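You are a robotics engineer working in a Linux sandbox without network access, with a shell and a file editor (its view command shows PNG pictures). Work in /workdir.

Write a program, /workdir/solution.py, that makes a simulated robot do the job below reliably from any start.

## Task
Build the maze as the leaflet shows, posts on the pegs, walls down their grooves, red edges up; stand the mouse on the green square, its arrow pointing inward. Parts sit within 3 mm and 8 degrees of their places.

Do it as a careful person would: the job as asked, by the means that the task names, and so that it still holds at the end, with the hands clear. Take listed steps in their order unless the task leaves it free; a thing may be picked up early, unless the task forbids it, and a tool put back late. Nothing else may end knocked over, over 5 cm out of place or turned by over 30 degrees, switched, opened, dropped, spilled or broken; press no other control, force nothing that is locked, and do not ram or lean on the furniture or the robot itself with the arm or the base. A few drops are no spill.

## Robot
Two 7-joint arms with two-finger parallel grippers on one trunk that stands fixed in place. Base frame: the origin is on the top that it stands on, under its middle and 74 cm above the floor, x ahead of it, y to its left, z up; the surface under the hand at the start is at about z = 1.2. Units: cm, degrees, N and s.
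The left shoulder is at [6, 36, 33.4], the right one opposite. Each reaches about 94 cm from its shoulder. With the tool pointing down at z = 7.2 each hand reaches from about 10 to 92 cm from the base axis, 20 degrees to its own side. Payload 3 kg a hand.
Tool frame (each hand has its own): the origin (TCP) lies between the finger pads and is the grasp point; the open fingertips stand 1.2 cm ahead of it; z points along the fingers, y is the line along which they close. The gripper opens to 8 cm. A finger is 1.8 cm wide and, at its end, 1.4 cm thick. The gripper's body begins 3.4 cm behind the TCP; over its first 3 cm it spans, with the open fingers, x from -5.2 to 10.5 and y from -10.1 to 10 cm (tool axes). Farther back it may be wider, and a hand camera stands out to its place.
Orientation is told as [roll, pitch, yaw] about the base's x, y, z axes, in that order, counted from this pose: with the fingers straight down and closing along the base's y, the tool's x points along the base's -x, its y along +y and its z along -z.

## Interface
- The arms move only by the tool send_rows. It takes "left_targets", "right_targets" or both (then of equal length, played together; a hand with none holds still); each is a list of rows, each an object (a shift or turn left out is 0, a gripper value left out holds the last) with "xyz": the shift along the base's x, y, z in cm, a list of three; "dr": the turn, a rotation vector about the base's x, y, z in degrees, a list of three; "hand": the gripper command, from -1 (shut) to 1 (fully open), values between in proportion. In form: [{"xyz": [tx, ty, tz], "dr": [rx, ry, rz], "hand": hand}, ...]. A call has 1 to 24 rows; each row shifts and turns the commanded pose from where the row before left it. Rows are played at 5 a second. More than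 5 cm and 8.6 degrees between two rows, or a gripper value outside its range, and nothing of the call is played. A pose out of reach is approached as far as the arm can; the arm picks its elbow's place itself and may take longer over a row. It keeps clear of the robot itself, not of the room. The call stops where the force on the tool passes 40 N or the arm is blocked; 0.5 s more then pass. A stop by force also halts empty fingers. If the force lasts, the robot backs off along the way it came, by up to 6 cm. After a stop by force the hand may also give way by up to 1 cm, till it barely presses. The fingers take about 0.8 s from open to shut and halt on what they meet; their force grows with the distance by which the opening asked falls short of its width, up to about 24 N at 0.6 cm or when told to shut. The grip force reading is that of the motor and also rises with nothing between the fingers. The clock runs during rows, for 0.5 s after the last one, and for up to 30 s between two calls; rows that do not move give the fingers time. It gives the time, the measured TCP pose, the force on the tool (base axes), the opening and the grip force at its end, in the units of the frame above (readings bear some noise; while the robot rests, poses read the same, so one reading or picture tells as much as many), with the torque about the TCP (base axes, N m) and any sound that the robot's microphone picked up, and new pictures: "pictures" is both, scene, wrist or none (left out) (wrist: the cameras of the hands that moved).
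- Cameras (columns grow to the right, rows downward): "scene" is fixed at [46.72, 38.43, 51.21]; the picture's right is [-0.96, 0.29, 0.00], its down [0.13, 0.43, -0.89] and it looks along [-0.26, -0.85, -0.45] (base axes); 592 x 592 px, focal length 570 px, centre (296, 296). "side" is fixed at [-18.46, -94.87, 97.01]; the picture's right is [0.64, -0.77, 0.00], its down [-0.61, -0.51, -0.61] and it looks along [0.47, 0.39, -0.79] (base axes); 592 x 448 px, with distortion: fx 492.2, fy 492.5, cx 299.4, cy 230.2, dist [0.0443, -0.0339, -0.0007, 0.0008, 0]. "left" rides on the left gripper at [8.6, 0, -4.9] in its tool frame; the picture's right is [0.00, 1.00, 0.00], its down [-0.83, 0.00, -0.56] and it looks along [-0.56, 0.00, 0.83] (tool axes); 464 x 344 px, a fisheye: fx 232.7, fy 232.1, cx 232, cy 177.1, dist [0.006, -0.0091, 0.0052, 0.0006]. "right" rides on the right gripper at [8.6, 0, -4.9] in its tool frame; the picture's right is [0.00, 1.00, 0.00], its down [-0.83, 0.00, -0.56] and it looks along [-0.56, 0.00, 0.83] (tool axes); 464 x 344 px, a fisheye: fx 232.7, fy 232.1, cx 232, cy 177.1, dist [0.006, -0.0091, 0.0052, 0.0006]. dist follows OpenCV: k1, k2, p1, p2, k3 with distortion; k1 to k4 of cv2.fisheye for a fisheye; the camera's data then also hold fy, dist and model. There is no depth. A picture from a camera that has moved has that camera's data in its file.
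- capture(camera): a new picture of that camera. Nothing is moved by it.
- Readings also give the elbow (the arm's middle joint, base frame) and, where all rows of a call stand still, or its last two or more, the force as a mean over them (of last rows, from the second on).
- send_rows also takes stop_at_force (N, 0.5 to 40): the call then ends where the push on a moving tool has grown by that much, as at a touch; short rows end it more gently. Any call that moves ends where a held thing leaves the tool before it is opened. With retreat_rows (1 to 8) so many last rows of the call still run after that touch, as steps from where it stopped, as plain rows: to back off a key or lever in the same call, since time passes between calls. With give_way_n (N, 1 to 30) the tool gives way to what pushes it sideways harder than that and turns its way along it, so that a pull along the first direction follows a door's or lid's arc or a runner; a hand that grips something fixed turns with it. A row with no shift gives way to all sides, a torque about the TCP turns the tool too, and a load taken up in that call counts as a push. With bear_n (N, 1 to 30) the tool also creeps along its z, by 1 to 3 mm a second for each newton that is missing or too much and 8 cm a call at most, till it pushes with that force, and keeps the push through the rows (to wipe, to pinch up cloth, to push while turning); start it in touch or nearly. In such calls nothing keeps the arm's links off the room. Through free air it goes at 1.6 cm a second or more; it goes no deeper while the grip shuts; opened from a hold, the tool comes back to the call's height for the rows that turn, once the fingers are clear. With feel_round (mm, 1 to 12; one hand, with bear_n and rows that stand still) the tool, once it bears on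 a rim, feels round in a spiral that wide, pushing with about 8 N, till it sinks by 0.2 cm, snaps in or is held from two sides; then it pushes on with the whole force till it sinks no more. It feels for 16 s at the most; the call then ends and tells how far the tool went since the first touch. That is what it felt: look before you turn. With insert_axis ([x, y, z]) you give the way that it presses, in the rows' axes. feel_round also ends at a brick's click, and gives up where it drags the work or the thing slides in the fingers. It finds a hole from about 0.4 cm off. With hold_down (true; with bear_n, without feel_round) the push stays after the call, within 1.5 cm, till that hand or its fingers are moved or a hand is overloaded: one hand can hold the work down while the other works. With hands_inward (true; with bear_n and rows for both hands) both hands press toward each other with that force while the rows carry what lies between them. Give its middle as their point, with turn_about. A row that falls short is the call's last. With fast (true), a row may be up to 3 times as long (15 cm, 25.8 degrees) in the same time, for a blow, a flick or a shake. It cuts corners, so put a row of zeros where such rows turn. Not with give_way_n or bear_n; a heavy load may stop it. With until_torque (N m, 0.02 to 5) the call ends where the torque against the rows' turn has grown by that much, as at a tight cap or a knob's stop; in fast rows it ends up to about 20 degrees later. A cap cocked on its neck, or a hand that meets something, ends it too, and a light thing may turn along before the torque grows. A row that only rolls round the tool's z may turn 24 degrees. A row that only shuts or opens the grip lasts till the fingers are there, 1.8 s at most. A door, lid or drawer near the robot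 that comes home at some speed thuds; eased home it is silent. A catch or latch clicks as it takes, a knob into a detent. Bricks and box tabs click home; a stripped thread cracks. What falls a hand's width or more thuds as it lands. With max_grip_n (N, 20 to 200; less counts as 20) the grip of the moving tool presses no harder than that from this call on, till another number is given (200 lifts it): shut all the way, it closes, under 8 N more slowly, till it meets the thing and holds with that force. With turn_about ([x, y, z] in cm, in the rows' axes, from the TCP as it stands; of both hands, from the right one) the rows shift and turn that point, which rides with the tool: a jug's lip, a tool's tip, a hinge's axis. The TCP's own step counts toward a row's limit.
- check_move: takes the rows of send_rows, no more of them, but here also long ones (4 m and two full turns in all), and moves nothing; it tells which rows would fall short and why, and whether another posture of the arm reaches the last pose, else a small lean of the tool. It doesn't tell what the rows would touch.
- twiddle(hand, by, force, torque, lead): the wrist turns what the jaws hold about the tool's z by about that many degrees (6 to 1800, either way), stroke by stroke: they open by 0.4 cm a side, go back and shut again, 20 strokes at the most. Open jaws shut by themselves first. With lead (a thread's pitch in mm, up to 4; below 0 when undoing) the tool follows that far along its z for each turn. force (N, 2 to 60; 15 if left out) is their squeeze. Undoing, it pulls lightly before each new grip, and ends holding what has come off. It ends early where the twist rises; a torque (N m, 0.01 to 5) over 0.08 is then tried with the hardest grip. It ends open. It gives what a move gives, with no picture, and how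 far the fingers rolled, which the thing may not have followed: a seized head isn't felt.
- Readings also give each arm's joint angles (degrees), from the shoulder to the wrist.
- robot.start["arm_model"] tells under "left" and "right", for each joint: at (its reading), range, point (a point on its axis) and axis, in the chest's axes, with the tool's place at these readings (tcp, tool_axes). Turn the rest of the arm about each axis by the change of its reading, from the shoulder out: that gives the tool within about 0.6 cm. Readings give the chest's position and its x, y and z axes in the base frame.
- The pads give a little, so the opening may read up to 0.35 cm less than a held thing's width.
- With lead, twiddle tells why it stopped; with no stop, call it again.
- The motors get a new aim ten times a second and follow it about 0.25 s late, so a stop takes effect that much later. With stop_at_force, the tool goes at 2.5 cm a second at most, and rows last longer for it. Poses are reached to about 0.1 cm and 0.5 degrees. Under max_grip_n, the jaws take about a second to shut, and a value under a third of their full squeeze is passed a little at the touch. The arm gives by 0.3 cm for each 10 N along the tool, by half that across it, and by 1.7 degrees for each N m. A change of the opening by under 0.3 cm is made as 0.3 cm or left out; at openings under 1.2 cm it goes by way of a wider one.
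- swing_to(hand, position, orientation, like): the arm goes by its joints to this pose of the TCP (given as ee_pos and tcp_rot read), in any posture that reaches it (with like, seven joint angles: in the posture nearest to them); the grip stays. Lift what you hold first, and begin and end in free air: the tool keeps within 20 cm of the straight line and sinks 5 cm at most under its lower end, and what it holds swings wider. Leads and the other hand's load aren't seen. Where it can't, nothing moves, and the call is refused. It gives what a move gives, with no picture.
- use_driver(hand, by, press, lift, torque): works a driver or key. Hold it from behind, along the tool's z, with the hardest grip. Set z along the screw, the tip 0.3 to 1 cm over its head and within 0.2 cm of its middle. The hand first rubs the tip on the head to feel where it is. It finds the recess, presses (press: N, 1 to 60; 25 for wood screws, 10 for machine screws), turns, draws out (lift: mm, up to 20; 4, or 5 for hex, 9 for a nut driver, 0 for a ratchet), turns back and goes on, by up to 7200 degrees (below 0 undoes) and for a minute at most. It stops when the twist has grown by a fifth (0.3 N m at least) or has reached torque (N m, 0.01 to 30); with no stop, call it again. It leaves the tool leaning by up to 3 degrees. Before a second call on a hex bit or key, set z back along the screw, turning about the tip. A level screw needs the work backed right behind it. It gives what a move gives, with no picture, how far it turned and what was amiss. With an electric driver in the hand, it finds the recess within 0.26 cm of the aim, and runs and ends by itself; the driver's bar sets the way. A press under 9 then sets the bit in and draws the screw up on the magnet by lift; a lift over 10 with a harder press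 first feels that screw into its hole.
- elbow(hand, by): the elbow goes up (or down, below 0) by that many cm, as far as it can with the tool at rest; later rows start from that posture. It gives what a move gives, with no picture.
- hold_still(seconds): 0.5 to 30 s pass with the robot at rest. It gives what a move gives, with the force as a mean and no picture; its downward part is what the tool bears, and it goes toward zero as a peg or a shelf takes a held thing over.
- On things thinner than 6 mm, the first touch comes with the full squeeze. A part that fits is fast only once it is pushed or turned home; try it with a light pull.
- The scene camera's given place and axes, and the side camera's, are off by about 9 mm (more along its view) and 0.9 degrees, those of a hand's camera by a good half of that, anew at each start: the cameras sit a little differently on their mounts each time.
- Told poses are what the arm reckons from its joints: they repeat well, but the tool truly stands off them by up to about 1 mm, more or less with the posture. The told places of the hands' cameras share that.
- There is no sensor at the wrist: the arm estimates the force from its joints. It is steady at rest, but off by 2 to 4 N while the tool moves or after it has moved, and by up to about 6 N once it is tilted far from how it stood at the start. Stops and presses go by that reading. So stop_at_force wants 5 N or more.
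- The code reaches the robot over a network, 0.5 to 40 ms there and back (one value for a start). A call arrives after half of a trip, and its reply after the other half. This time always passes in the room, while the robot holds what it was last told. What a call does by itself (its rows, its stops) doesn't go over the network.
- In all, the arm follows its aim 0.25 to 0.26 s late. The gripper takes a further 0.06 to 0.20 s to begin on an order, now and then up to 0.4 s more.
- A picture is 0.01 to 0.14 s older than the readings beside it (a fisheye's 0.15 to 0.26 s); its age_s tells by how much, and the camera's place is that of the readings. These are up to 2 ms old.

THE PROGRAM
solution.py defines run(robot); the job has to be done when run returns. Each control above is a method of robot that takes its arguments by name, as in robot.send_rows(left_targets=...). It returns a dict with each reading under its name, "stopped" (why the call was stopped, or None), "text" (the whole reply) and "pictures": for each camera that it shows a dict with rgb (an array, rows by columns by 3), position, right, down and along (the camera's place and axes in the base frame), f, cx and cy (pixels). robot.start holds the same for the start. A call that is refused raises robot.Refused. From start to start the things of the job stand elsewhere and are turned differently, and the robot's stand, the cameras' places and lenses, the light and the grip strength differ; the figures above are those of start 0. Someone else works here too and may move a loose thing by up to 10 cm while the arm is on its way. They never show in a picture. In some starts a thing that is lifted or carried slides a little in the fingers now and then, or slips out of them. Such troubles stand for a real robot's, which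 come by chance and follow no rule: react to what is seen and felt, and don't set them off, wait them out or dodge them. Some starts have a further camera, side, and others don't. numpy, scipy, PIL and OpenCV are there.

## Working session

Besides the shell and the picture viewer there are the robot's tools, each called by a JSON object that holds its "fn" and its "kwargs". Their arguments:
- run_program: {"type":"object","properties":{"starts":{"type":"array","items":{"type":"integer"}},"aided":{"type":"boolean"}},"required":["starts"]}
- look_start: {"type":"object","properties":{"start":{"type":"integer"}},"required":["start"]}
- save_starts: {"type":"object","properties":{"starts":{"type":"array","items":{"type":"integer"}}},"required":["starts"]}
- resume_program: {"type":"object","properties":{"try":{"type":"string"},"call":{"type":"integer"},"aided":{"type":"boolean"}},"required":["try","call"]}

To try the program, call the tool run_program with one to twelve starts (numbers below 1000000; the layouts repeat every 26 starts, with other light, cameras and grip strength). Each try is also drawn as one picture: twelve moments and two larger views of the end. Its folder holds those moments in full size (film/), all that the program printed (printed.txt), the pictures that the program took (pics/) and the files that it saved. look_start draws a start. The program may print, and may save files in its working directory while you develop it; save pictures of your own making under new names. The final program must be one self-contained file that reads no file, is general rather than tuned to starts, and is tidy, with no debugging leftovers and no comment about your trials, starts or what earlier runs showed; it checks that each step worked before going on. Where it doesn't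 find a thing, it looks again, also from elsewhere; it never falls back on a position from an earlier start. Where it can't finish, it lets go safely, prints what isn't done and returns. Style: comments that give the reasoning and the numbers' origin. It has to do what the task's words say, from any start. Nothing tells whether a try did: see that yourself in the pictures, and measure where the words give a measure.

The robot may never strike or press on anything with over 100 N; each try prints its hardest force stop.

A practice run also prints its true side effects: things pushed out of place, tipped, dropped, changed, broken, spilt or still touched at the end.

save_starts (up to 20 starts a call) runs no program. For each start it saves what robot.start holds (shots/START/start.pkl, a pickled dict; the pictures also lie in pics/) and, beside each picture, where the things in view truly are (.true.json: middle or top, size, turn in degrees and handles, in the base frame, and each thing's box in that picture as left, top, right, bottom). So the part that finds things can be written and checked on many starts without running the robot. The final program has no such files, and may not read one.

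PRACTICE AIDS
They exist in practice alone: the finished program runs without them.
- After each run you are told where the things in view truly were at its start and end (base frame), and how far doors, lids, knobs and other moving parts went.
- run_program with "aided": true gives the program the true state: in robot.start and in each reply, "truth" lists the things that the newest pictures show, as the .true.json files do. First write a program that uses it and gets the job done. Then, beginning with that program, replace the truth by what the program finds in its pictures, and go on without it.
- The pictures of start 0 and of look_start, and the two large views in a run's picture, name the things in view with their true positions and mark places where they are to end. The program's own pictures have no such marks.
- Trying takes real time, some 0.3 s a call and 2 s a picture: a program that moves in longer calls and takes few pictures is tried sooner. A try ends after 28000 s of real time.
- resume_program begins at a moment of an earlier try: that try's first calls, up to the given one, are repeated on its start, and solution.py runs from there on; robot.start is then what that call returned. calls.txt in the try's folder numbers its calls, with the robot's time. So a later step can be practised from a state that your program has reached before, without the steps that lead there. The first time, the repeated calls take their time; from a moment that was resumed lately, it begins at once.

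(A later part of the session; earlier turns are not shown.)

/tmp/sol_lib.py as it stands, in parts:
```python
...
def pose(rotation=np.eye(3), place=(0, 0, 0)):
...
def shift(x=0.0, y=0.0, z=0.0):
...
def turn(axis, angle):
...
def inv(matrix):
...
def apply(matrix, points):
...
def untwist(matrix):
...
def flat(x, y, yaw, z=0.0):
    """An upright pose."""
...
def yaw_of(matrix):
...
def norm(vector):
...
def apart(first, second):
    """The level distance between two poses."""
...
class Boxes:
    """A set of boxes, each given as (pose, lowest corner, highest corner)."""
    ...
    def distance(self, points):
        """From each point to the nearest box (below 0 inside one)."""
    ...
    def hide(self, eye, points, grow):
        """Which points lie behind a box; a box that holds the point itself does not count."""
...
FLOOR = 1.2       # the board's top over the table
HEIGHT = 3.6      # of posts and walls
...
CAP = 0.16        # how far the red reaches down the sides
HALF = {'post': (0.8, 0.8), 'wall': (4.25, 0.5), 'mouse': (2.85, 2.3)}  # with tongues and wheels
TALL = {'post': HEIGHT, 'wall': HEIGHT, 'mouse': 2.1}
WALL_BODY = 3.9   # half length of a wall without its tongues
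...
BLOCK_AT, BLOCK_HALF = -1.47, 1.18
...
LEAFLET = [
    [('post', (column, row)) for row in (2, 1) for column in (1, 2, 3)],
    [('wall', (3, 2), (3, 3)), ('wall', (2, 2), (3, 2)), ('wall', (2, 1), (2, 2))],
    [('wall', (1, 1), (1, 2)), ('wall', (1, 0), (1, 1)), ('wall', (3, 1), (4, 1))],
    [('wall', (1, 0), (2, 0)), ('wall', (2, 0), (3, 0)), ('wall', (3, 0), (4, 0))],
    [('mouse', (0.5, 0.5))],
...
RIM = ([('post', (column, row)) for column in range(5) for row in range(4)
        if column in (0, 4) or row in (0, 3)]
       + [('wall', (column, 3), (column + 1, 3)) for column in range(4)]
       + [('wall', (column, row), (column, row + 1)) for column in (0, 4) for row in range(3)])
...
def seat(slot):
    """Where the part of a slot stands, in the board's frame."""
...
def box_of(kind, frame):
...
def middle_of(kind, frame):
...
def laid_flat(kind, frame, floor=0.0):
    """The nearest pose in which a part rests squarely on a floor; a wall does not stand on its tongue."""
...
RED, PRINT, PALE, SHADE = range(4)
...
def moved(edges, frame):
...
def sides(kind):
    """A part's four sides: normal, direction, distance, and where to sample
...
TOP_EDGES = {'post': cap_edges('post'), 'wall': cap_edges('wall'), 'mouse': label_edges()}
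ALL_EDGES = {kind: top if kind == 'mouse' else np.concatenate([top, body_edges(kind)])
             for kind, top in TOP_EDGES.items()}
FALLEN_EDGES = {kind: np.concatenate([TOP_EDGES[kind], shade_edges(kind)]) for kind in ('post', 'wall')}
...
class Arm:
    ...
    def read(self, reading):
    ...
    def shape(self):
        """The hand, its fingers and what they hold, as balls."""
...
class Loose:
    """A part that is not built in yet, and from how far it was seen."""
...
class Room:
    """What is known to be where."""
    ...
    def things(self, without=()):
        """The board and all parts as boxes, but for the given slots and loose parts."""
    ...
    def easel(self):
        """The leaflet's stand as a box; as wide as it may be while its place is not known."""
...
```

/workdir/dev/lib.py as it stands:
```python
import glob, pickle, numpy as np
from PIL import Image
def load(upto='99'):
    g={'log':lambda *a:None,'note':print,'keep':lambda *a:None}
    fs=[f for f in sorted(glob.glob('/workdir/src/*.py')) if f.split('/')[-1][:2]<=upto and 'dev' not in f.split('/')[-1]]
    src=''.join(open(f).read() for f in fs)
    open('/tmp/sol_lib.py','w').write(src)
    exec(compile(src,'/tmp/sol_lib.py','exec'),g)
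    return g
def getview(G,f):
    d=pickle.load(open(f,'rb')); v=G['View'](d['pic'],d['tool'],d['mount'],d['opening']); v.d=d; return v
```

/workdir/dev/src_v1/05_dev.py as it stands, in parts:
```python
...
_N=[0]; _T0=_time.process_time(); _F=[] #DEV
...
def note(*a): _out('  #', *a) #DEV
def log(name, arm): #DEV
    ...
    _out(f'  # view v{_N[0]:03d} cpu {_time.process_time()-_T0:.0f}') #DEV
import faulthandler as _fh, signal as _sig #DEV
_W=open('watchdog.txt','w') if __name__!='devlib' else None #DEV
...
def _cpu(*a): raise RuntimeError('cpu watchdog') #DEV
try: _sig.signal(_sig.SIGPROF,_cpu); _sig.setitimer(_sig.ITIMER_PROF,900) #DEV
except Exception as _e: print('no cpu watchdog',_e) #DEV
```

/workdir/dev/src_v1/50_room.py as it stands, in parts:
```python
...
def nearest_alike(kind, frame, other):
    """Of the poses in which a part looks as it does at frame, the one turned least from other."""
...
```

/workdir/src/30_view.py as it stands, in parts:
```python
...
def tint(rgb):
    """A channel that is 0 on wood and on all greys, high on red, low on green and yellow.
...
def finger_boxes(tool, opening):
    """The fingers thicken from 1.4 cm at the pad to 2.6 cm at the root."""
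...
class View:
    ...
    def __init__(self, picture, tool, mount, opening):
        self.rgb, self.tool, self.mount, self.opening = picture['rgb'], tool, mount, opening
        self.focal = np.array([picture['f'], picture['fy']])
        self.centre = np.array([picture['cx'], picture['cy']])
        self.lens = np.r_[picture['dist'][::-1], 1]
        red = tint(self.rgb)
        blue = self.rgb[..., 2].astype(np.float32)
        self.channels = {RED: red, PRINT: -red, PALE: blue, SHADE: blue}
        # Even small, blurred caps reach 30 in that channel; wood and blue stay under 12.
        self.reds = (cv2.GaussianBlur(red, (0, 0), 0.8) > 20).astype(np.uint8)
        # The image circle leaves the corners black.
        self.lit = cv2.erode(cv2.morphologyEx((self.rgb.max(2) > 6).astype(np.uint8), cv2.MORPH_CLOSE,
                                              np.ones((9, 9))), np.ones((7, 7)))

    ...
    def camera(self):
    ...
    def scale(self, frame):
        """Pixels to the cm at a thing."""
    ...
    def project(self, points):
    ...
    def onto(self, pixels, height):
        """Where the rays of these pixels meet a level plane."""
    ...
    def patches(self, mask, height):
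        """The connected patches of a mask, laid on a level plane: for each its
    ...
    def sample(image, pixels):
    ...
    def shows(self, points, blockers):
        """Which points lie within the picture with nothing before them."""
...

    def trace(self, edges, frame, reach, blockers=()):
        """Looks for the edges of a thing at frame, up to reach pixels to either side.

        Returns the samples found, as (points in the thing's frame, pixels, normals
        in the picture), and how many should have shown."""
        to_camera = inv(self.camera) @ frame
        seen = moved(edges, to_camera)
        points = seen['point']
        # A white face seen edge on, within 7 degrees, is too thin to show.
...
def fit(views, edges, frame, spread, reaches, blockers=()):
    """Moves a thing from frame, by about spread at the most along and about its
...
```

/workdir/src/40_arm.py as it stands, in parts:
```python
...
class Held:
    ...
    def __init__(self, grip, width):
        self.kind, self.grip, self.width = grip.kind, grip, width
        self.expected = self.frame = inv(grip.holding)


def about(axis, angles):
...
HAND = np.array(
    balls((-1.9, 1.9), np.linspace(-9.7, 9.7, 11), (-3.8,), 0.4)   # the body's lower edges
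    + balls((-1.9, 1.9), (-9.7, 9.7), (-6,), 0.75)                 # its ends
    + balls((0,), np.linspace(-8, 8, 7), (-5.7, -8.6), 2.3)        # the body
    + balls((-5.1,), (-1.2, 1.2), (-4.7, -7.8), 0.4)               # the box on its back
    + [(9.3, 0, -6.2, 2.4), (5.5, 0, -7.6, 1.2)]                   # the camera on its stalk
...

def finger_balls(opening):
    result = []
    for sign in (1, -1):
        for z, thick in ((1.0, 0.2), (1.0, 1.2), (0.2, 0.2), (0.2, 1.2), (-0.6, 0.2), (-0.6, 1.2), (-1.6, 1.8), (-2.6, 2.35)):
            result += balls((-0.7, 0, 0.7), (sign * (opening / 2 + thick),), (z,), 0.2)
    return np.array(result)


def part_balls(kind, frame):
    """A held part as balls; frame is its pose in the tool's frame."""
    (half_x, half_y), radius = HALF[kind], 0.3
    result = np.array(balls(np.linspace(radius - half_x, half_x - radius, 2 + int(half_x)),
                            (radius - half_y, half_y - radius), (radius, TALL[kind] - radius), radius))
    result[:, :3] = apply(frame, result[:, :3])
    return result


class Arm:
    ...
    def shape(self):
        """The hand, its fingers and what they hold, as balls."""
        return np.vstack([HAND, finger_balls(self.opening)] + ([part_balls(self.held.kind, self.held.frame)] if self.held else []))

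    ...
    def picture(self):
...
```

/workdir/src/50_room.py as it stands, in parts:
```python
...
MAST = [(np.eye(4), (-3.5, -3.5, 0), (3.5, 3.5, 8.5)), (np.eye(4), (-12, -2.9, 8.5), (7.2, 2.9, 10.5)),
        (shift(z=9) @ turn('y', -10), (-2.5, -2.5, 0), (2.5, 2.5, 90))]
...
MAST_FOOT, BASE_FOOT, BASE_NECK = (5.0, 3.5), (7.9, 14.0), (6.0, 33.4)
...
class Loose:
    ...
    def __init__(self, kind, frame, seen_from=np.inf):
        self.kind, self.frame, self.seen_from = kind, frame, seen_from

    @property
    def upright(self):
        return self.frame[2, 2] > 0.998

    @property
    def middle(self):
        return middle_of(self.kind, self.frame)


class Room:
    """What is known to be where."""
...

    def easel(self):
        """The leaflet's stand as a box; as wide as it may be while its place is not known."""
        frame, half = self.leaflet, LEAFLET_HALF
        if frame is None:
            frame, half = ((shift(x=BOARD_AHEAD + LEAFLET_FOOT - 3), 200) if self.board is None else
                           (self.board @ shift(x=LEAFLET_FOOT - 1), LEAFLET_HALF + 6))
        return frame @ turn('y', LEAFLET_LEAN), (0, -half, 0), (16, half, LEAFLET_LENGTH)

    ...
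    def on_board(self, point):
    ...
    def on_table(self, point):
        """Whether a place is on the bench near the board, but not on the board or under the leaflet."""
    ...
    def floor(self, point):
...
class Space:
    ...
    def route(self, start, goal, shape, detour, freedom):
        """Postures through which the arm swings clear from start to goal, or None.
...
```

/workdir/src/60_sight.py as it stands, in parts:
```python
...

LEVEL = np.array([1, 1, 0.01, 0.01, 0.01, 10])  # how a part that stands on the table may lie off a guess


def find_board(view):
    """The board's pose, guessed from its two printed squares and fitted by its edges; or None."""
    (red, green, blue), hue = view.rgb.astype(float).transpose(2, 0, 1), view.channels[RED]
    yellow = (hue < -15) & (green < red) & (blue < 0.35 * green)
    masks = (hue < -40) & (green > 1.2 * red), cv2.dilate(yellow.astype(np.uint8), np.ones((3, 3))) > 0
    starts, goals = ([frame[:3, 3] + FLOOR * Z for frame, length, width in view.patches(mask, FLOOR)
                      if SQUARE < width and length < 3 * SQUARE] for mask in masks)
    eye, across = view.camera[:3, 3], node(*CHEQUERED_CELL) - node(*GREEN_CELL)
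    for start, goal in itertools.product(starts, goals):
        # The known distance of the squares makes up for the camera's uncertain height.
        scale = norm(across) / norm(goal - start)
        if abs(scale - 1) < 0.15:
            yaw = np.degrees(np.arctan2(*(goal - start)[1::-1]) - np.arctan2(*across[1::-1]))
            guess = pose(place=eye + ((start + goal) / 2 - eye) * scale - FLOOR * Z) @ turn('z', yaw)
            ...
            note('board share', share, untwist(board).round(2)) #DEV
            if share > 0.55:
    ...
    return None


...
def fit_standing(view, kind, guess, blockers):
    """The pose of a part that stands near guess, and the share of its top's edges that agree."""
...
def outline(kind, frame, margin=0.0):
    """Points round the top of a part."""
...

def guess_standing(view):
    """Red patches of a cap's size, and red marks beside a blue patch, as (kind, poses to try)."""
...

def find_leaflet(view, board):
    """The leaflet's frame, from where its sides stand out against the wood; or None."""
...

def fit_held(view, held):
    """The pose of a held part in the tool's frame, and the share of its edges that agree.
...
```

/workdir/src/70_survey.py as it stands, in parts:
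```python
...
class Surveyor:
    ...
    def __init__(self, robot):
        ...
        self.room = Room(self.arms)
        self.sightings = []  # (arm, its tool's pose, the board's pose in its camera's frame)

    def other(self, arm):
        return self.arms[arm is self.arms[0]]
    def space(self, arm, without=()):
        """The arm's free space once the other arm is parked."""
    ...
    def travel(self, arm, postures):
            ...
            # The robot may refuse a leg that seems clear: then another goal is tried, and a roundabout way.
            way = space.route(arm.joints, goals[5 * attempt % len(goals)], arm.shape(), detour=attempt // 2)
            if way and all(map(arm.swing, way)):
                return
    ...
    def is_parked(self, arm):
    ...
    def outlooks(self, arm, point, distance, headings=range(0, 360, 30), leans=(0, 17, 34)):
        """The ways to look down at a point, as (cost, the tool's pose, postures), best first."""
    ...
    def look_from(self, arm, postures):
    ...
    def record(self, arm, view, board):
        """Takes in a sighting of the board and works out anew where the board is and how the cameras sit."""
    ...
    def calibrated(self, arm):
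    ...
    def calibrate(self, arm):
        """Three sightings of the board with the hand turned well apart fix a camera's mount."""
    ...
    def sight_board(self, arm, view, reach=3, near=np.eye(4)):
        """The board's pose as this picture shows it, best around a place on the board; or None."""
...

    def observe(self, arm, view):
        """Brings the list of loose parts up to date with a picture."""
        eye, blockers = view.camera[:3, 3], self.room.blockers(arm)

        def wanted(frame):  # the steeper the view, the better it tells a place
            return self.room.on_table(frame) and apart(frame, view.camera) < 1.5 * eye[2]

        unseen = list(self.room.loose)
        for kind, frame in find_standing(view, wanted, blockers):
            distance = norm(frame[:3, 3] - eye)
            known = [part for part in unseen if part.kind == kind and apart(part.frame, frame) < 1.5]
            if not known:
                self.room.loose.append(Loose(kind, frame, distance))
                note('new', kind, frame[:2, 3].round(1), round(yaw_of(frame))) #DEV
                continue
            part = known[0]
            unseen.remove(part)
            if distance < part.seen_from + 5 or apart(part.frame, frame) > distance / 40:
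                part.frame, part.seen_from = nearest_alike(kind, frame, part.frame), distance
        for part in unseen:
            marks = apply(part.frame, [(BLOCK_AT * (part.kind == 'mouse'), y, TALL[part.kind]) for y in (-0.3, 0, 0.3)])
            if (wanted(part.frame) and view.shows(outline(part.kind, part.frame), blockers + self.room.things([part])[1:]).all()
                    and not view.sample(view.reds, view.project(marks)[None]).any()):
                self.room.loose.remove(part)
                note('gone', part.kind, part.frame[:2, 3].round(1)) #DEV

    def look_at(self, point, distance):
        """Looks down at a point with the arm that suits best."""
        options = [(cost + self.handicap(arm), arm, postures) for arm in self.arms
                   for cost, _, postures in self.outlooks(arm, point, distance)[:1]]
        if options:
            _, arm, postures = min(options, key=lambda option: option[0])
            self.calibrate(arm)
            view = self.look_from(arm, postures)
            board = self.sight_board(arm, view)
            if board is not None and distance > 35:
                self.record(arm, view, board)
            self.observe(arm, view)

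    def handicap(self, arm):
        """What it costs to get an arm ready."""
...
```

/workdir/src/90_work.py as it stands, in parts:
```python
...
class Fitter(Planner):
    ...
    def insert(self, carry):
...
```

View /tmp/a.png

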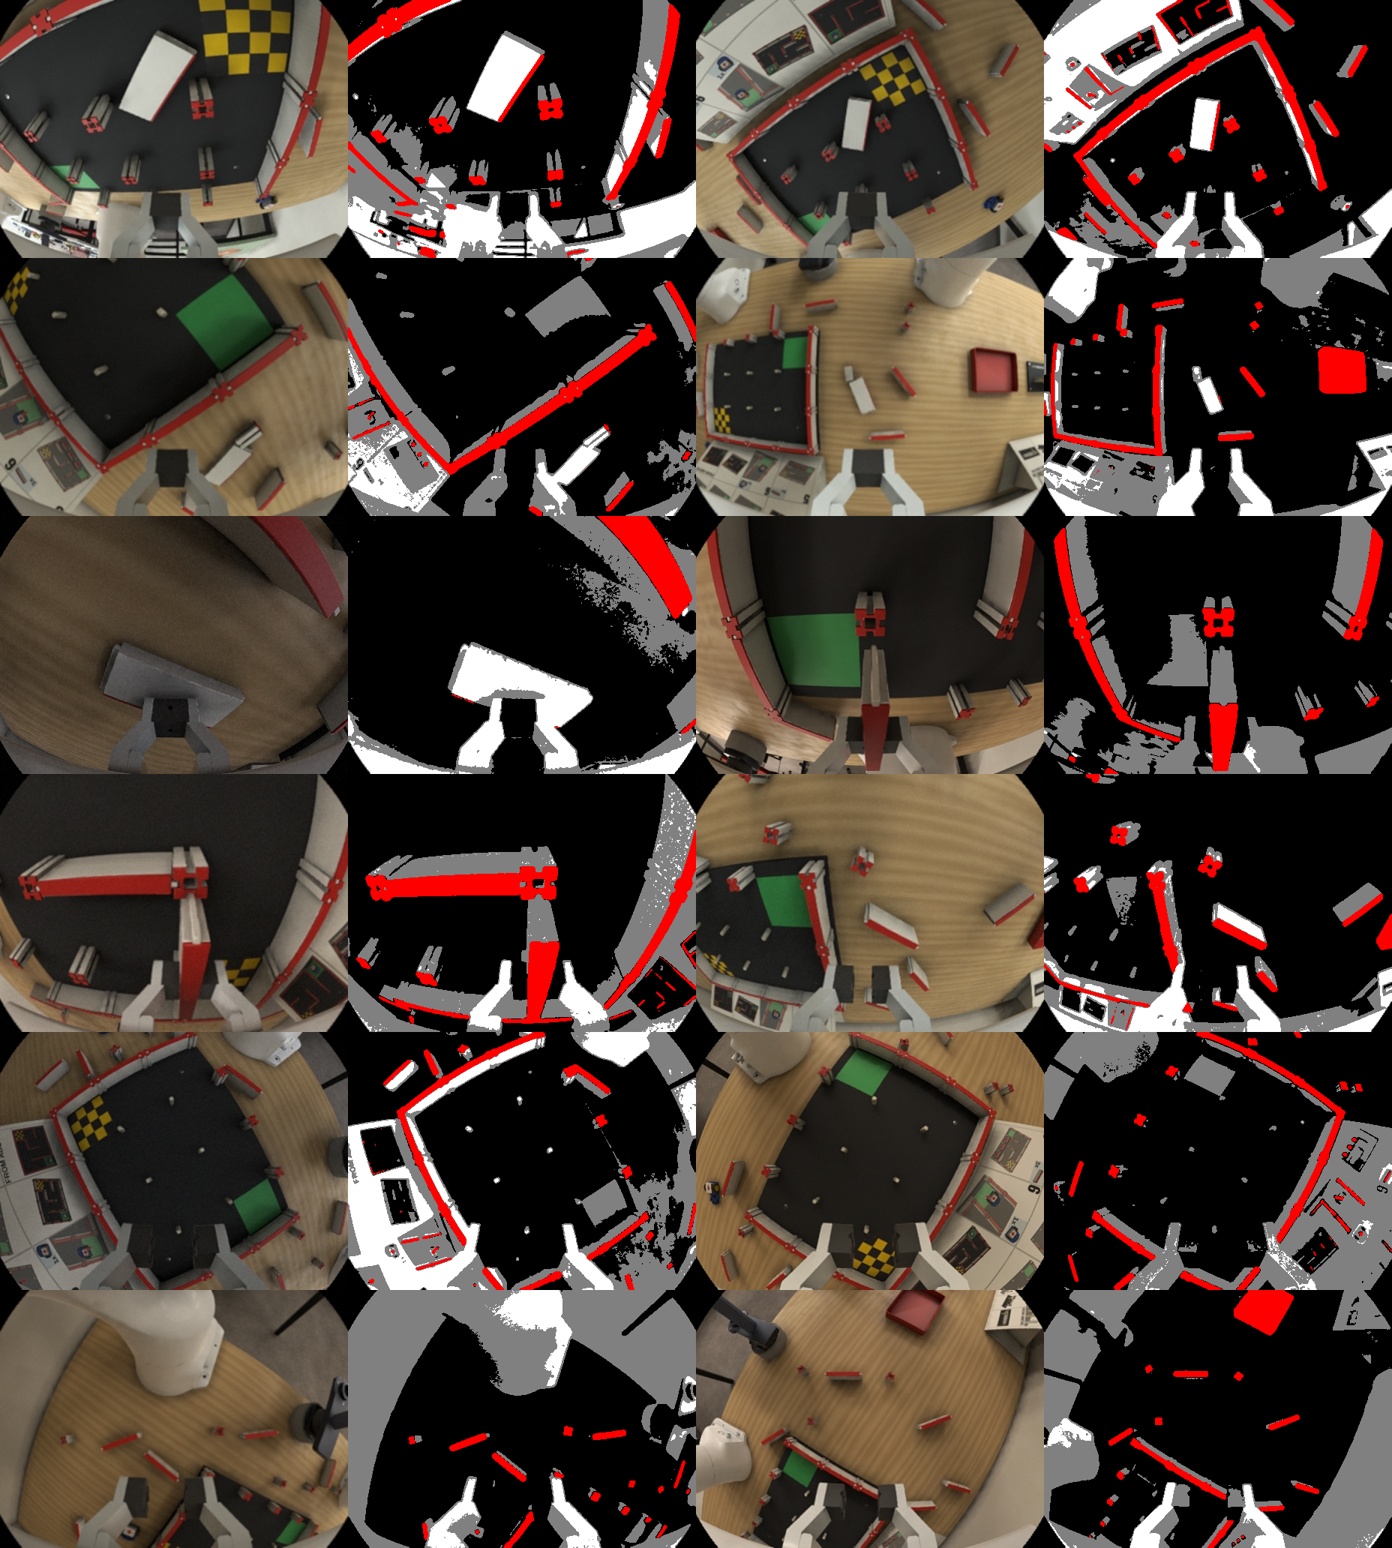

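```bash
cd /workdir && python - <<'E'
import re
s=open('src/60_sight.py').read()
a=s.index('def guess_standing'); b=s.index('def find_leaflet')
s=s[:a]+'''def guess_standing(view, reds, floor):
    """Red patches of a cap's size, and red marks beside a blue patch, as (kind, poses to try)."""
    red, _, blue = view.colours
    noses = [frame for frame, length, width in view.patches(blue > 1.4 * red + 6, floor + 0.5) if 1.5 < width and length < 8]
    for frame, length, width in view.patches(reds, floor + TALL['mouse']):
        for nose in noses:
            if 0.7 < width and length < 2.8 and 1.2 < apart(frame, nose) < 3.6:
                yaw = np.degrees(np.arctan2(*(nose - frame)[1::-1, 3]))
                yield 'mouse', [flat(*frame[:2, 3], yaw + more, floor) @ shift(x=-BLOCK_AT) for more in (0, -20, 20)]
    for frame, length, width in view.patches(reds, floor + HEIGHT):
        frame = shift(z=floor) @ frame
        blur = 2 / view.scale(frame)
        if 7 < length < 9.5 + blur and width < 1.7 + blur:
            yield 'wall', [frame]
        elif 1.0 < width and length < 2.4 + blur:
            yield 'post', [frame @ turn('z', yaw) for yaw in (0, 30, 60)]  # too small for its patch to tell its turn


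def find_standing(view, floor, wanted, blockers, caps):
    """The parts that stand on a floor, in full view at places that are wanted, as
    (kind, pose). The red of caps, which are known to be something else, is left out."""
    reds, found = view.reds.copy(), []
    reds[reds > 0] = ~view.covered(np.argwhere(reds)[:, ::-1], caps, 0.25)
    for kind, guesses in guess_standing(view, reds, floor):
        # The mouse's arrow, or a piece of a wall's cap, must not pass for a post.
        taken = Boxes(box_of(*each) for each in found).distance(guesses[0][:3, 3] + Z) < 0.3
        margin = 0.3 if kind == 'post' else -1.0 if kind == 'mouse' else -0.3
        if not taken and wanted(guesses[0][:3, 3]) and view.shows(outline(kind, guesses[0], margin), blockers).all():
            frame, share = max((fit_standing(view, kind, guess, blockers) for guess in guesses), key=lambda result: result[1])
            note('  seen', kind, frame[:3, 3].round(2), round(yaw_of(frame), 1), round(share, 2)) #DEV
            if share > SURE[kind]:
                found.append((kind, frame))
    return found


'''+s[b:]
s=s.replace('''may lie off a guess
''','''may lie off a guess
# The share of its top's edges that makes a part sure; the cap of a wall that lies flat reaches about 0.7.
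SURE = {'post': 0.6, 'wall': 0.8, 'mouse': 0.6}
''')
a=s.index('def fit_held')
s=s[:a]+'''def fit_held(view, held, tool):
    """The pose of a held part in the frame of the tool that holds it, the share of
    its edges that agree, and whether it has slid.

    The pads leave it free only to slide along them and to swivel between them. A free fit
    always agrees a little better, so it counts only if it is clearly better and clearly elsewhere."""
    upright = held.grip.upright
    edges, top = (moved(each[held.kind], held.expected) for each in (ALL_EDGES if upright else FALLEN_EDGES, TOP_EDGES))
    fingers = finger_boxes(tool, held.width)

    def fit_from(start, coarse, fine):
        if upright:
            start, _ = fit([view], top, start, coarse, (10, 6, 4), fingers)
        return fit([view], edges, start, fine, (4, 3, 2, 2) if upright else (8, 6, 4, 3, 2), fingers)

    firm, share = fit_from(tool, *[(0.15, 0.1, 0.15, 0.3, 0.3, 0.3)] * 2)
    free, free_share = max((fit_from(shift(z=-drop) @ tool @ turn('y', swivel), (0.5, 0.1, 0.5, 0.3, 5, 0.3), (0.3, 0.1, 0.3, 0.3, 5, 0.3))
                            for drop, swivel in itertools.product((0, 0.6, 1.2), (0, -10, 10))), key=lambda result: result[1])
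    corners = outline(held.kind, held.expected)
    slid = free_share > share + 0.15 and norm(view.project(apply(free, corners)) - view.project(apply(firm, corners))).max() > 2
    note('held', untwist(inv(tool @ held.expected) @ (free if slid else firm) @ held.expected).round(2), round(share, 2), round(free_share, 2), 'SLID' * int(slid)) #DEV
    return inv(tool) @ (free if slid else firm) @ held.expected, free_share if slid else share, slid


# ---------------------------------------------------------------------------
# Finding parts that have fallen
# ---------------------------------------------------------------------------

def strange(view, known):
    """For every second row and column: 1 where an unknown part shows, -1 where the
    table or the board does, and 0 where that is unclear or one of the known boxes shows.

    Upward faces are bright and neutral, with 1.5 to 1.7 times the wood's share of blue;
    upright faces are dim and take on the wood's colour; the board is under a quarter as bright as the wood."""
    red, _, blue = view.colours[:, ::2, ::2]
    hue, lit = view.channels[RED][::2, ::2], view.lit[::2, ::2] > 0
    wood = lit & (blue < 0.7 * red) & (red > 40) & (np.abs(hue) < 10)
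    if wood.sum() < 300:
        wood = lit & (hue > 20)
        blue = blue / 0.55
    else:
        blue = blue / np.median(blue[wood] / red[wood])
    bright = np.percentile(red[wood], 70) if wood.any() else 140
    signs = -1.0 * ((blue < 1.17 * red) | (blue < 0.55 * bright) | (hue < -15))
    signs[((blue > 1.38 * red) & (blue > bright) & (hue > -15)) | (view.reds[::2, ::2] > 0)] = 1
    signs[~lit] = 0
    signs[signs != 0] *= ~view.covered(2 * np.argwhere(signs)[:, ::-1], view.fingers() + known, 0.2)
    return signs.astype(np.float32)


def skin(kind):
    """Points on a part's faces, from its middle, and their normals, each as long as its share of the area."""
    half = np.r_[WALL_BODY if kind == 'wall' else HALF[kind][0], HALF[kind][1], HEIGHT / 2]
    points, normals = [], []
    for axis, sign in itertools.product(range(3), (1, -1)):
        counts = np.where(np.arange(3) == axis, 1, np.ceil(half / 0.4)).astype(int)
        grid = (np.array(list(np.ndindex(*counts))) * 2 + 1 - counts) * half / counts
        points += list(grid + sign * half * np.eye(3)[axis])
        normals += [sign * np.eye(3)[axis] * 4 * half.prod() / half[axis] / len(grid)] * len(grid)
    return np.array(points), np.array(normals)


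def cover(views, signs, kind, seed, things):
    """The pose near seed in which a part covers most of what is strange in these pictures and
    least of the table, and that area. The best poses of each round, shaken ever less, make the next."""
    points, normals = skin(kind)
    maps = [cv2.GaussianBlur(each, (0, 0), 0.8) for each in signs]

    def areas(turns, middles):
        placed, facing = points @ turns.transpose(0, 2, 1) + middles[:, None], normals @ turns.transpose(0, 2, 1)
        total = 0
        for view, image in zip(views, maps):
            rays = view.camera[:3, 3] - placed
            seen = np.maximum((facing * rays).sum(-1) / norm(rays), 0)
            total = total + (seen * view.sample(image, view.project(placed) / 2)).sum(1) / len(views)
        # It rests on the table or on something, and within nothing.
        heights = np.minimum(things.distance(placed[:, ::5]), placed[:, ::5, 2]).min(1)
        return total - 3 * np.abs(heights)

    dice, count = np.random.default_rng(0), 400
    leans = dice.normal(0, 30, (count, 2)) * (dice.random((count, 2)) < 0.4)
    turns = Rotation.from_euler('xyz', np.c_[leans + (90, 0), dice.uniform(0, 360, count)], degrees=True)
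    middles = seed + dice.normal(0, 1, (count, 3))
    for shake in np.geomspace(1, 0.05, 16):
        best = np.repeat(np.argsort(-areas(turns.as_matrix(), middles))[:20], 8)
        turns = Rotation.from_rotvec(dice.normal(0, 14 * shake, (len(best), 3)), degrees=True) * turns[best]
        middles = middles[best] + dice.normal(0, 0.7 * shake, (len(best), 3))
    area = areas(turns.as_matrix(), middles)
    return pose(turns[area.argmax()].as_matrix(), middles[area.argmax()]) @ shift(z=-HEIGHT / 2), area.max()


def fit_fallen(views, kind, guess, blockers, spread=(0.4, 0.4, 0.4, 6, 6, 6)):
    """The pose of a part that lies about at guess, and the share of its edges that agree."""
    return fit(views, FALLEN_EDGES[kind], guess, spread, (4, 3, 2, 2), blockers)


def find_fallen(views, seed, things, blockers):
    """The post or wall that lies at seed, as (kind, pose); or None."""
    signs = [strange(view, things[1:] + blockers) for view in views]
    near = Boxes(box for box in things if Boxes([box]).distance(seed) < 9)
    (guess, area), kind = max(((cover(views, signs, kind, seed, near), kind) for kind in FALLEN_EDGES), key=lambda result: result[0][1])
    # Only the red cap tells its top from its foot.
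    ends = guess, guess @ shift(z=HEIGHT) @ turn('x', 180)
    frame, share = max((fit_fallen(views, kind, end, things[1:] + blockers) for end in ends), key=lambda result: result[1])
    note('fallen', kind, middle_of(kind, frame).round(2), frame[2, :3].round(2), 'area', round(area, 1), 'share', round(share, 2)) #DEV
    return (kind, frame) if area > 1.5 and share > 0.45 else None
'''
open('src/60_sight.py','w').write(s)
s=open('src/30_view.py').read()
s=s.replace('''        red = tint(self.rgb)
        blue =''','''        self.colours = cv2.GaussianBlur(self.rgb, (0, 0), 0.8).astype(float).transpose(2, 0, 1)
        red = tint(self.rgb)
        blue =''')
s=s.replace('''    def trace(self''','''    def covered(self, pixels, boxes, grow):
        """Which of these pixels show one of the boxes."""
        result, ends = np.zeros(len(pixels), bool), self.onto(pixels, -1)
        for box in boxes:
            result |= Boxes([box]).hide(self.camera[:3, 3], ends, grow)
        return result

    def trace(self''')
open('src/30_view.py','w').write(s)
s=open('src/60_sight.py').read()
s=s.replace("(red, green, blue), hue = view.rgb.astype(float).transpose(2, 0, 1), view.channels[RED]","(red, green, blue), hue = view.rgb.astype(float).transpose(2, 0, 1), view.channels[RED]")
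open('src/60_sight.py','w').write(s)
E
cat > dev/t18.py <<'E'
import sys,time; sys.path.insert(0,'dev')
from lib import *
import cv2
G=load('60'); globals().update(G)
def draw(v,kind,frame,col=(0,255,255),im=None,sc=2):
    im=cv2.resize(v.rgb,None,fx=sc,fy=sc,interpolation=cv2.INTER_CUBIC) if im is None else im
    hx,hy=(3.9,0.5) if kind=='wall' else HALF[kind]
    C=np.array(list(itertools.product((-hx,hx),(-hy,hy),(0,TALL[kind]))))
    for i,j in itertools.combinations(range(8),2):
        if (C[i]!=C[j]).sum()==1:
            p=(v.project(apply(frame,np.linspace(C[i],C[j],6)))+0.5)*sc-0.5
            cv2.polylines(im,[np.round(p*16).astype(np.int32)],False,(0,0,255) if C[i][2]>0 and C[j][2]>0 else col,1,cv2.LINE_AA,4)
    return im
def crop(v,im,pt,sc=2,h=130):
    x,y=((v.project(np.array(pt,float))+0.5)*sc).astype(int); im=cv2.copyMakeBorder(im,h*3,h*3,h*3,h*3,0)
    x=np.clip(x,-h,v.rgb.shape[1]*sc+h); y=np.clip(y,-h,v.rgb.shape[0]*sc+h)
    return im[y+2*h:y+4*h,x+2*h:x+4*h]
if __name__=='__main__':
    rows=[]
    for run,ids,seeds,built in (('013_start21',(40,41,42),[(43,-54,2)],LEAFLET[0]),('013_start4',(13,16,17),[(37,12,1),(32.4,9.3,1)],[])):
        views=[getview(G,f'runs/{run}/v{i:03d}.pkl') for i in ids]
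        b=[l for l in open(f'runs/{run}/log.txt') if 'adjust' in l][4]; x,y=map(float,b.split('[')[1].split()[:2])
        board=flat(x,y,0)
        room=Room([]); room.board=board; room.built=list(built); room.leaflet=board@shift(18)
        for seed in seeds:
            t=time.time(); r=find_fallen(views,np.array(seed,float),room.things(),[room.easel()]); print(time.time()-t)
            if r:
                room.loose.append(Loose(*r))
                rows.append(np.hstack([crop(v,draw(v,*r),seed) for v in views]))
    Image.fromarray(np.vstack(rows)).save('/tmp/a.png')
E
rm /tmp/a.png; python dev/t18.py
```

```text
fallen wall [ 42.73 -54.36   1.72] [ 0.02 -1.   -0.03] area 24.3 share 0.63
0.8866939544677734
fallen wall [37.44 12.54  1.27] [-0.05  0.98 -0.21] area 12.5 share 0.54
0.6993720531463623
fallen post [32.35  9.65  1.12] [-0.79 -0.62  0.07] area 3.4 share 0.45
0.7417135238647461
```

View /tmp/a.png

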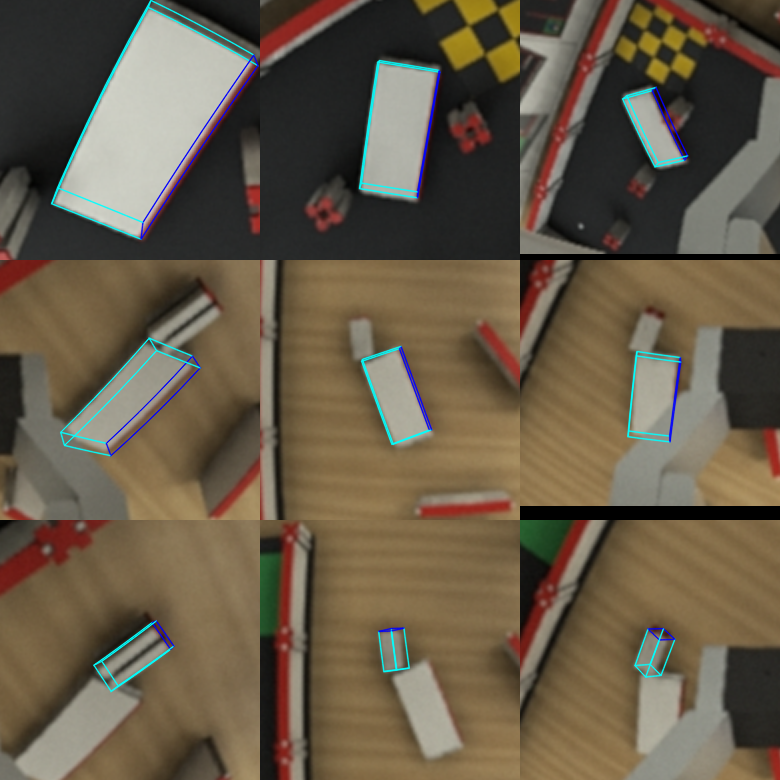

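```bash
cd /workdir && python - <<'E'
s=open('src/60_sight.py').read()
a=s.index('def fit_fallen')
s=s[:a]+'''def fit_fallen(views, kind, guess, blockers, leeway):
    """The pose of a part that lies about at guess, and the share of its edges that agree.
    One that lies flat can only shift and turn on its floor; any other by about leeway in cm."""
    up = np.abs(guess[2, :3]) > 0.9999
    spread = np.r_[np.where(up, 0.01, 0.5), np.where(up, 6, 0.01)] if up.any() else np.repeat([leeway, 15 * leeway], 3)
    return fit(views, FALLEN_EDGES[kind], guess, spread, (4, 3, 2, 2), blockers)


def find_fallen(views, seed, floor, things, blockers):
    """The post or wall that lies at seed, as (kind, pose); or None. The first of things is the board."""
    blockers = things[1:] + blockers
    signs = [strange(view, blockers) for view in views]
    near = Boxes(box for box in things if Boxes([box]).distance(seed) < 9)
    (guess, area), kind = max(((cover(views, signs, kind, seed, near), kind) for kind in FALLEN_EDGES), key=lambda result: result[0][1])
    # Only the red cap tells its top from its foot. Most parts come to lie flat, so that is believed sooner.
    results = []
    for end in (guess, guess @ shift(z=HEIGHT) @ turn('x', 180)):
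        results.append(fit_fallen(views, kind, end, blockers, 0.4))
        frame, share = fit_fallen(views, kind, laid_flat(kind, end, floor), blockers, 0.4)
        results.append((frame, share + 0.06))
    frame, share = max(results, key=lambda result: result[1])
    note('fallen', kind, middle_of(kind, frame).round(2), frame[2, :3].round(2), 'area', round(area, 1), 'shares', [round(float(each), 2) for _, each in results]) #DEV
    return (kind, frame) if area > 1.2 and share > 0.45 else None
'''
s=s.replace('''    turns = Rotation.from_euler('xyz', np.c_[leans + (90, 0), dice.uniform(0, 360, count)], degrees=True)''','''    leans[:, 0] += 90 * (dice.random(count) < 0.85)
    turns = Rotation.from_euler('xyz', np.c_[leans, dice.uniform(0, 360, count)], degrees=True)''')
s=s.replace('''    signs[~lit] = 0
''','''    signs = cv2.morphologyEx(signs, cv2.MORPH_CLOSE, np.ones((3, 3))) * lit  # over a post's dark groove
''')
open('src/60_sight.py','w').write(s)

s=open('src/40_arm.py').read()
s=s.replace('''        self.expected = self.frame = inv(grip.holding)
''','''        self.expected = self.frame = inv(grip.holding)
        self.offers = 0  # how often it was held out to the other hand
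''')
s=s.replace('''def finger_balls(opening):''','''# The same as boxes, 0.6 cm larger than life: body, back, camera and wrist.
HAND_BOXES = [((-2.9, -10.7, -11.5), (2.9, 10.7, -2.8)), ((-6.1, -2.2, -8.8), (0, 2.2, -3.7)),
              ((0, -3, -9.4), (12.3, 3, -3.2)), ((-5.2, -9.5, -28), (5.2, 5.2, -8.5))]


def finger_balls(opening):''')
s=s.replace('''def part_balls(kind''','''def hand_balls(opening):
    return np.vstack([HAND, finger_balls(opening)])


def hands_apart(first, second):
    """The gap between two hands, each given as (the tool's pose, opening)."""
    gaps = []
    for (tool, opening), (other, other_opening) in ((first, second), (second, first)):
        boxes, shape = Boxes(finger_boxes(tool, opening) + [(tool, *box) for box in HAND_BOXES]), hand_balls(other_opening)
        gaps.append((boxes.distance(apply(other, shape[:, :3])) - shape[:, 3]).min())
    return min(gaps)


def part_balls(kind''')
s=s.replace("np.vstack([HAND, finger_balls(self.opening)] + (","np.vstack([hand_balls(self.opening)] + (")
s=s.replace("def finger_balls(opening):\n    result","@functools.lru_cache(256)\ndef hand_balls(opening):\n    \"\"\"The hand with its fingers.\"\"\"\n    result")
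s=s.replace('''    return np.array(result)


def hand_balls(opening):
    return np.vstack([HAND, finger_balls(opening)])
''','''    return np.vstack([HAND, result])
''')
open('src/40_arm.py','w').write(s)

s=open('src/50_room.py').read()
s=s.replace('''        self.kind, self.frame, self.seen_from = kind, frame, seen_from

    @property
    def upright(self):
        return self.frame[2, 2] > 0.998
''','''        self.kind, self.frame, self.seen_from = kind, frame, seen_from
        self.presses = 0  # how often it was pressed toward a seat

    @property
    def upright(self):
        return self.frame[2, 2] > 0.998

    @property
    def standing(self):
        """Upright on the table or on the board's floor."""
        return self.upright and min(abs(self.frame[2, 3]), abs(self.frame[2, 3] - FLOOR)) < 0.05
''')
s=s.replace('''    def easel(self):''','''    def caps(self):
        """Boxes round all that is red and not a standing loose part."""
        tops = [box_of(slot[0], self.board @ seat(slot)) for slot in RIM + self.built]
        return ([(frame, (x, y, high[2] - CAP), high) for frame, (x, y, _), high in tops]
                + [box_of(part.kind, part.frame) for part in self.loose if not part.standing])

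    def easel(self):''')
open('src/50_room.py','w').write(s)

s=open('src/70_survey.py').read()
s=s.replace('''        self.sightings = []  # (arm, its tool's pose, the board's pose in its camera's frame)
''','''        self.sightings = []  # (arm, its tool's pose, the board's pose in its camera's frame)
        self.hints = []      # places where a part was last, before it fell or vanished
''')
s=s.replace('''            way = space.route(arm.joints, goals[5 * attempt % len(goals)], arm.shape(), detour=attempt // 2)
''','''            freedom = 0.05 if arm.held and attempt < 4 else 0
            way = space.route(arm.joints, goals[5 * attempt % len(goals)], arm.shape(), attempt // 2 % 2 * attempt, freedom)
''')
a=s.index('    def observe(')
s=s[:a]+'''    def observe(self, arm, view):
        """Brings the list of standing loose parts up to date with a picture."""
        room, eye, blockers = self.room, view.camera[:3, 3], self.room.blockers(arm)
        built = Boxes(box_of(slot[0], room.board @ seat(slot)) for slot in RIM + room.built)

        def steep(point):  # the steeper the view, the better it tells a place
            return norm(point[:2] - eye[:2]) < 1.5 * eye[2]

        found = find_standing(view, 0, lambda point: steep(point) and room.on_table(point), blockers, room.caps())
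        if self.missing():
            found += find_standing(view, FLOOR, lambda point: steep(point) and room.on_board(point) and built.distance(point + Z) > 0.7,
                                   blockers, room.caps())
        unseen = [part for part in room.loose if part.standing]
        for kind, frame in found:
            distance = norm(frame[:3, 3] - eye)
            known = [part for part in unseen if part.kind == kind and apart(part.frame, frame) < 1.5]
            if not known:
                room.loose.append(Loose(kind, frame, distance))
                note('new', kind, frame[:3, 3].round(1), round(yaw_of(frame))) #DEV
                continue
            part = known[0]
            unseen.remove(part)
            if distance < part.seen_from + 5 or apart(part.frame, frame) > distance / 40:
                part.frame, part.seen_from = nearest_alike(kind, frame, part.frame), distance
        for part in unseen:
            marks = apply(part.frame, [(BLOCK_AT * (part.kind == 'mouse'), y, TALL[part.kind]) for y in (-0.3, 0, 0.3)])
            if (steep(part.middle) and view.shows(outline(part.kind, part.frame), blockers + room.things([part])[1:]).all()
                    and not view.sample(view.reds, view.project(marks)[None]).any()):
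                self.lose(part)

    def lose(self, part):
        note('gone', part.kind, part.middle.round(1)) #DEV
        self.room.loose.remove(part)
        self.hints.append(part.middle)

    def missing(self):
        """How many of the parts still needed are not known to be anywhere."""
        needed = [slot[0] for step in LEAFLET for slot in step if slot not in self.room.built]
        known = [part.kind for part in self.room.loose] + [arm.held.kind for arm in self.arms if arm.held]
        return sum(max(needed.count(kind) - known.count(kind), 0) for kind in HALF)

    def handicap(self, arm):
        """What it costs to get an arm ready."""
        return 0.6 * (not self.is_parked(self.other(arm))) + 0.8 * (not self.calibrated(arm))

    def looks_at(self, point, distance):
        """Pictures of a point from above, the handiest first, each from well off the others; as (arm, view)."""
        options = [(cost + self.handicap(arm), arm, tool, postures) for arm in self.arms
                   for cost, tool, postures in self.outlooks(arm, point, distance)]
        eyes, faults = [], 0
        for _, arm, tool, postures in sorted(options, key=lambda option: option[0]):
            eye = (tool @ arm.mount)[:3, 3]
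            if faults < 3 and all(norm(eye - other) > 0.4 * distance for other in eyes):
                eyes.append(eye)
                try:
                    self.calibrate(arm)
                    view = self.look_from(arm, postures)
                except Failed:
                    faults += 1
                    continue
                board = self.sight_board(arm, view) if distance > 35 else None
                if board is not None:
                    self.record(arm, view, board)
                self.observe(arm, view)
                yield arm, view

    def oddities(self, arm, view):
        """The places on the bench where a picture shows something unknown of a part's size, the largest first."""
        room, eye = self.room, view.camera[:3, 3]
        signs = strange(view, room.things()[1:] + room.blockers(arm))
        found = []
        for frame, length, width in view.patches(np.kron(signs > 0, np.ones((2, 2))), FLOOR + 0.6):
            point = frame[:3, 3] + (FLOOR + 0.6) * Z
            if (0.6 < width < 9 and 1.2 < length < 16 and norm(point[:2] - eye[:2]) < eye[2]
                    and (room.on_table(point) or room.on_board(point))
                    and all(norm(point[:2] - each.shoulder[:2]) > BASE_FOOT[0] + 1 for each in self.arms)):
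                found.append((length * width, point))
        return [point for _, point in sorted(found, key=lambda each: -each[0])]

    def inspect(self, point):
        """Finds out what lies at a place, from up to four sides."""
        views = []
        for arm, view in itertools.islice(self.looks_at(point, 21), 4):
            if not views:
                near = [odd for odd in self.oddities(arm, view) if norm(odd - point) < 5]
                if not near or not self.missing():
                    return
                point = near[0]
            views.append(view)
        if len(views) > 1:
            blockers = MAST + [self.room.easel()]
            dump('fallen', views, point, self.room.floor(point), self.room.things(), blockers) #DEV
            found = find_fallen(views, point, self.room.floor(point), self.room.things(), blockers)
            if found:
                self.room.loose.append(Loose(*found))

    def search(self):
        """Looks over the bench, from ever more places, till all parts are found. Where there
        are hints it begins with them, and also follows up whatever may be a fallen part."""
        x, y = self.room.board[:2, 3]
        hints, self.hints, inspected = self.hints, [], []
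        places = ([(point, 30) for point in hints] + [((x, y + side), 42) for side in (-33, 33)]
                  + [((x + ahead, y + side), 36) for ahead, side in ((-20, 30), (-20, -30), (-20, 0), (14, 36), (14, -36), (0, 0))]
                  + [((x + ahead, y + side), 28) for ahead in (-26, -6, 16) for side in (-48, -28, -9, 9, 28, 48)])
        for point, distance in places:
            if not self.missing():
                break
            for arm, view in itertools.islice(self.looks_at(point, distance), 1):
                for _ in range(3 * bool(hints)):
                    # One patch may be two parts that touch, so what is left of it is looked at again.
                    odd = [odd for odd in self.oddities(arm, view) if sum(norm(odd - old) < 2 for old in inspected) < 2]
                    odd.sort(key=lambda odd: sum(norm(odd - old) < 2 for old in inspected))
                    if odd and self.missing():
                        inspected.append(odd[0])
                        self.inspect(odd[0])
        self.hints = []
'''
open('src/70_survey.py','w').write(s)
s=open('src/05_dev.py').read()
s=s.replace("import faulthandler","def dump(name, *a): #DEV\n    _pickle.dump([[{'pic': {'rgb': v.rgb, 'f': v.focal[0], 'fy': v.focal[1], 'cx': v.centre[0], 'cy': v.centre[1], 'dist': list(v.lens[-2::-1])}, 'tool': v.tool, 'mount': v.mount, 'opening': v.opening} for v in a[0]], *a[1:]], open(f'{name}{_N[0]:03d}.pkl', 'wb')) #DEV\nimport faulthandler")
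s=s.replace("2700","5400").replace("ITIMER_PROF,900","ITIMER_PROF,2000")
open('src/05_dev.py','w').write(s)
E
sed -i "s/'keep':lambda \*a:None}/'keep':lambda *a:None,'dump':lambda *a:None}/" dev/lib.py; grep -n "hand_balls\|finger_balls" src/*.py
```

```text
src/40_arm.py:57:def hand_balls(opening):
src/40_arm.py:70:        boxes, shape = Boxes(finger_boxes(tool, opening) + [(tool, *box) for box in HAND_BOXES]), hand_balls(other_opening)
src/40_arm.py:126:        return np.vstack([hand_balls(self.opening)] + ([part_balls(self.held.kind, self.held.frame)] if self.held else []))
src/80_plan.py:81:        shape = np.vstack([HAND, finger_balls(opening)])
```

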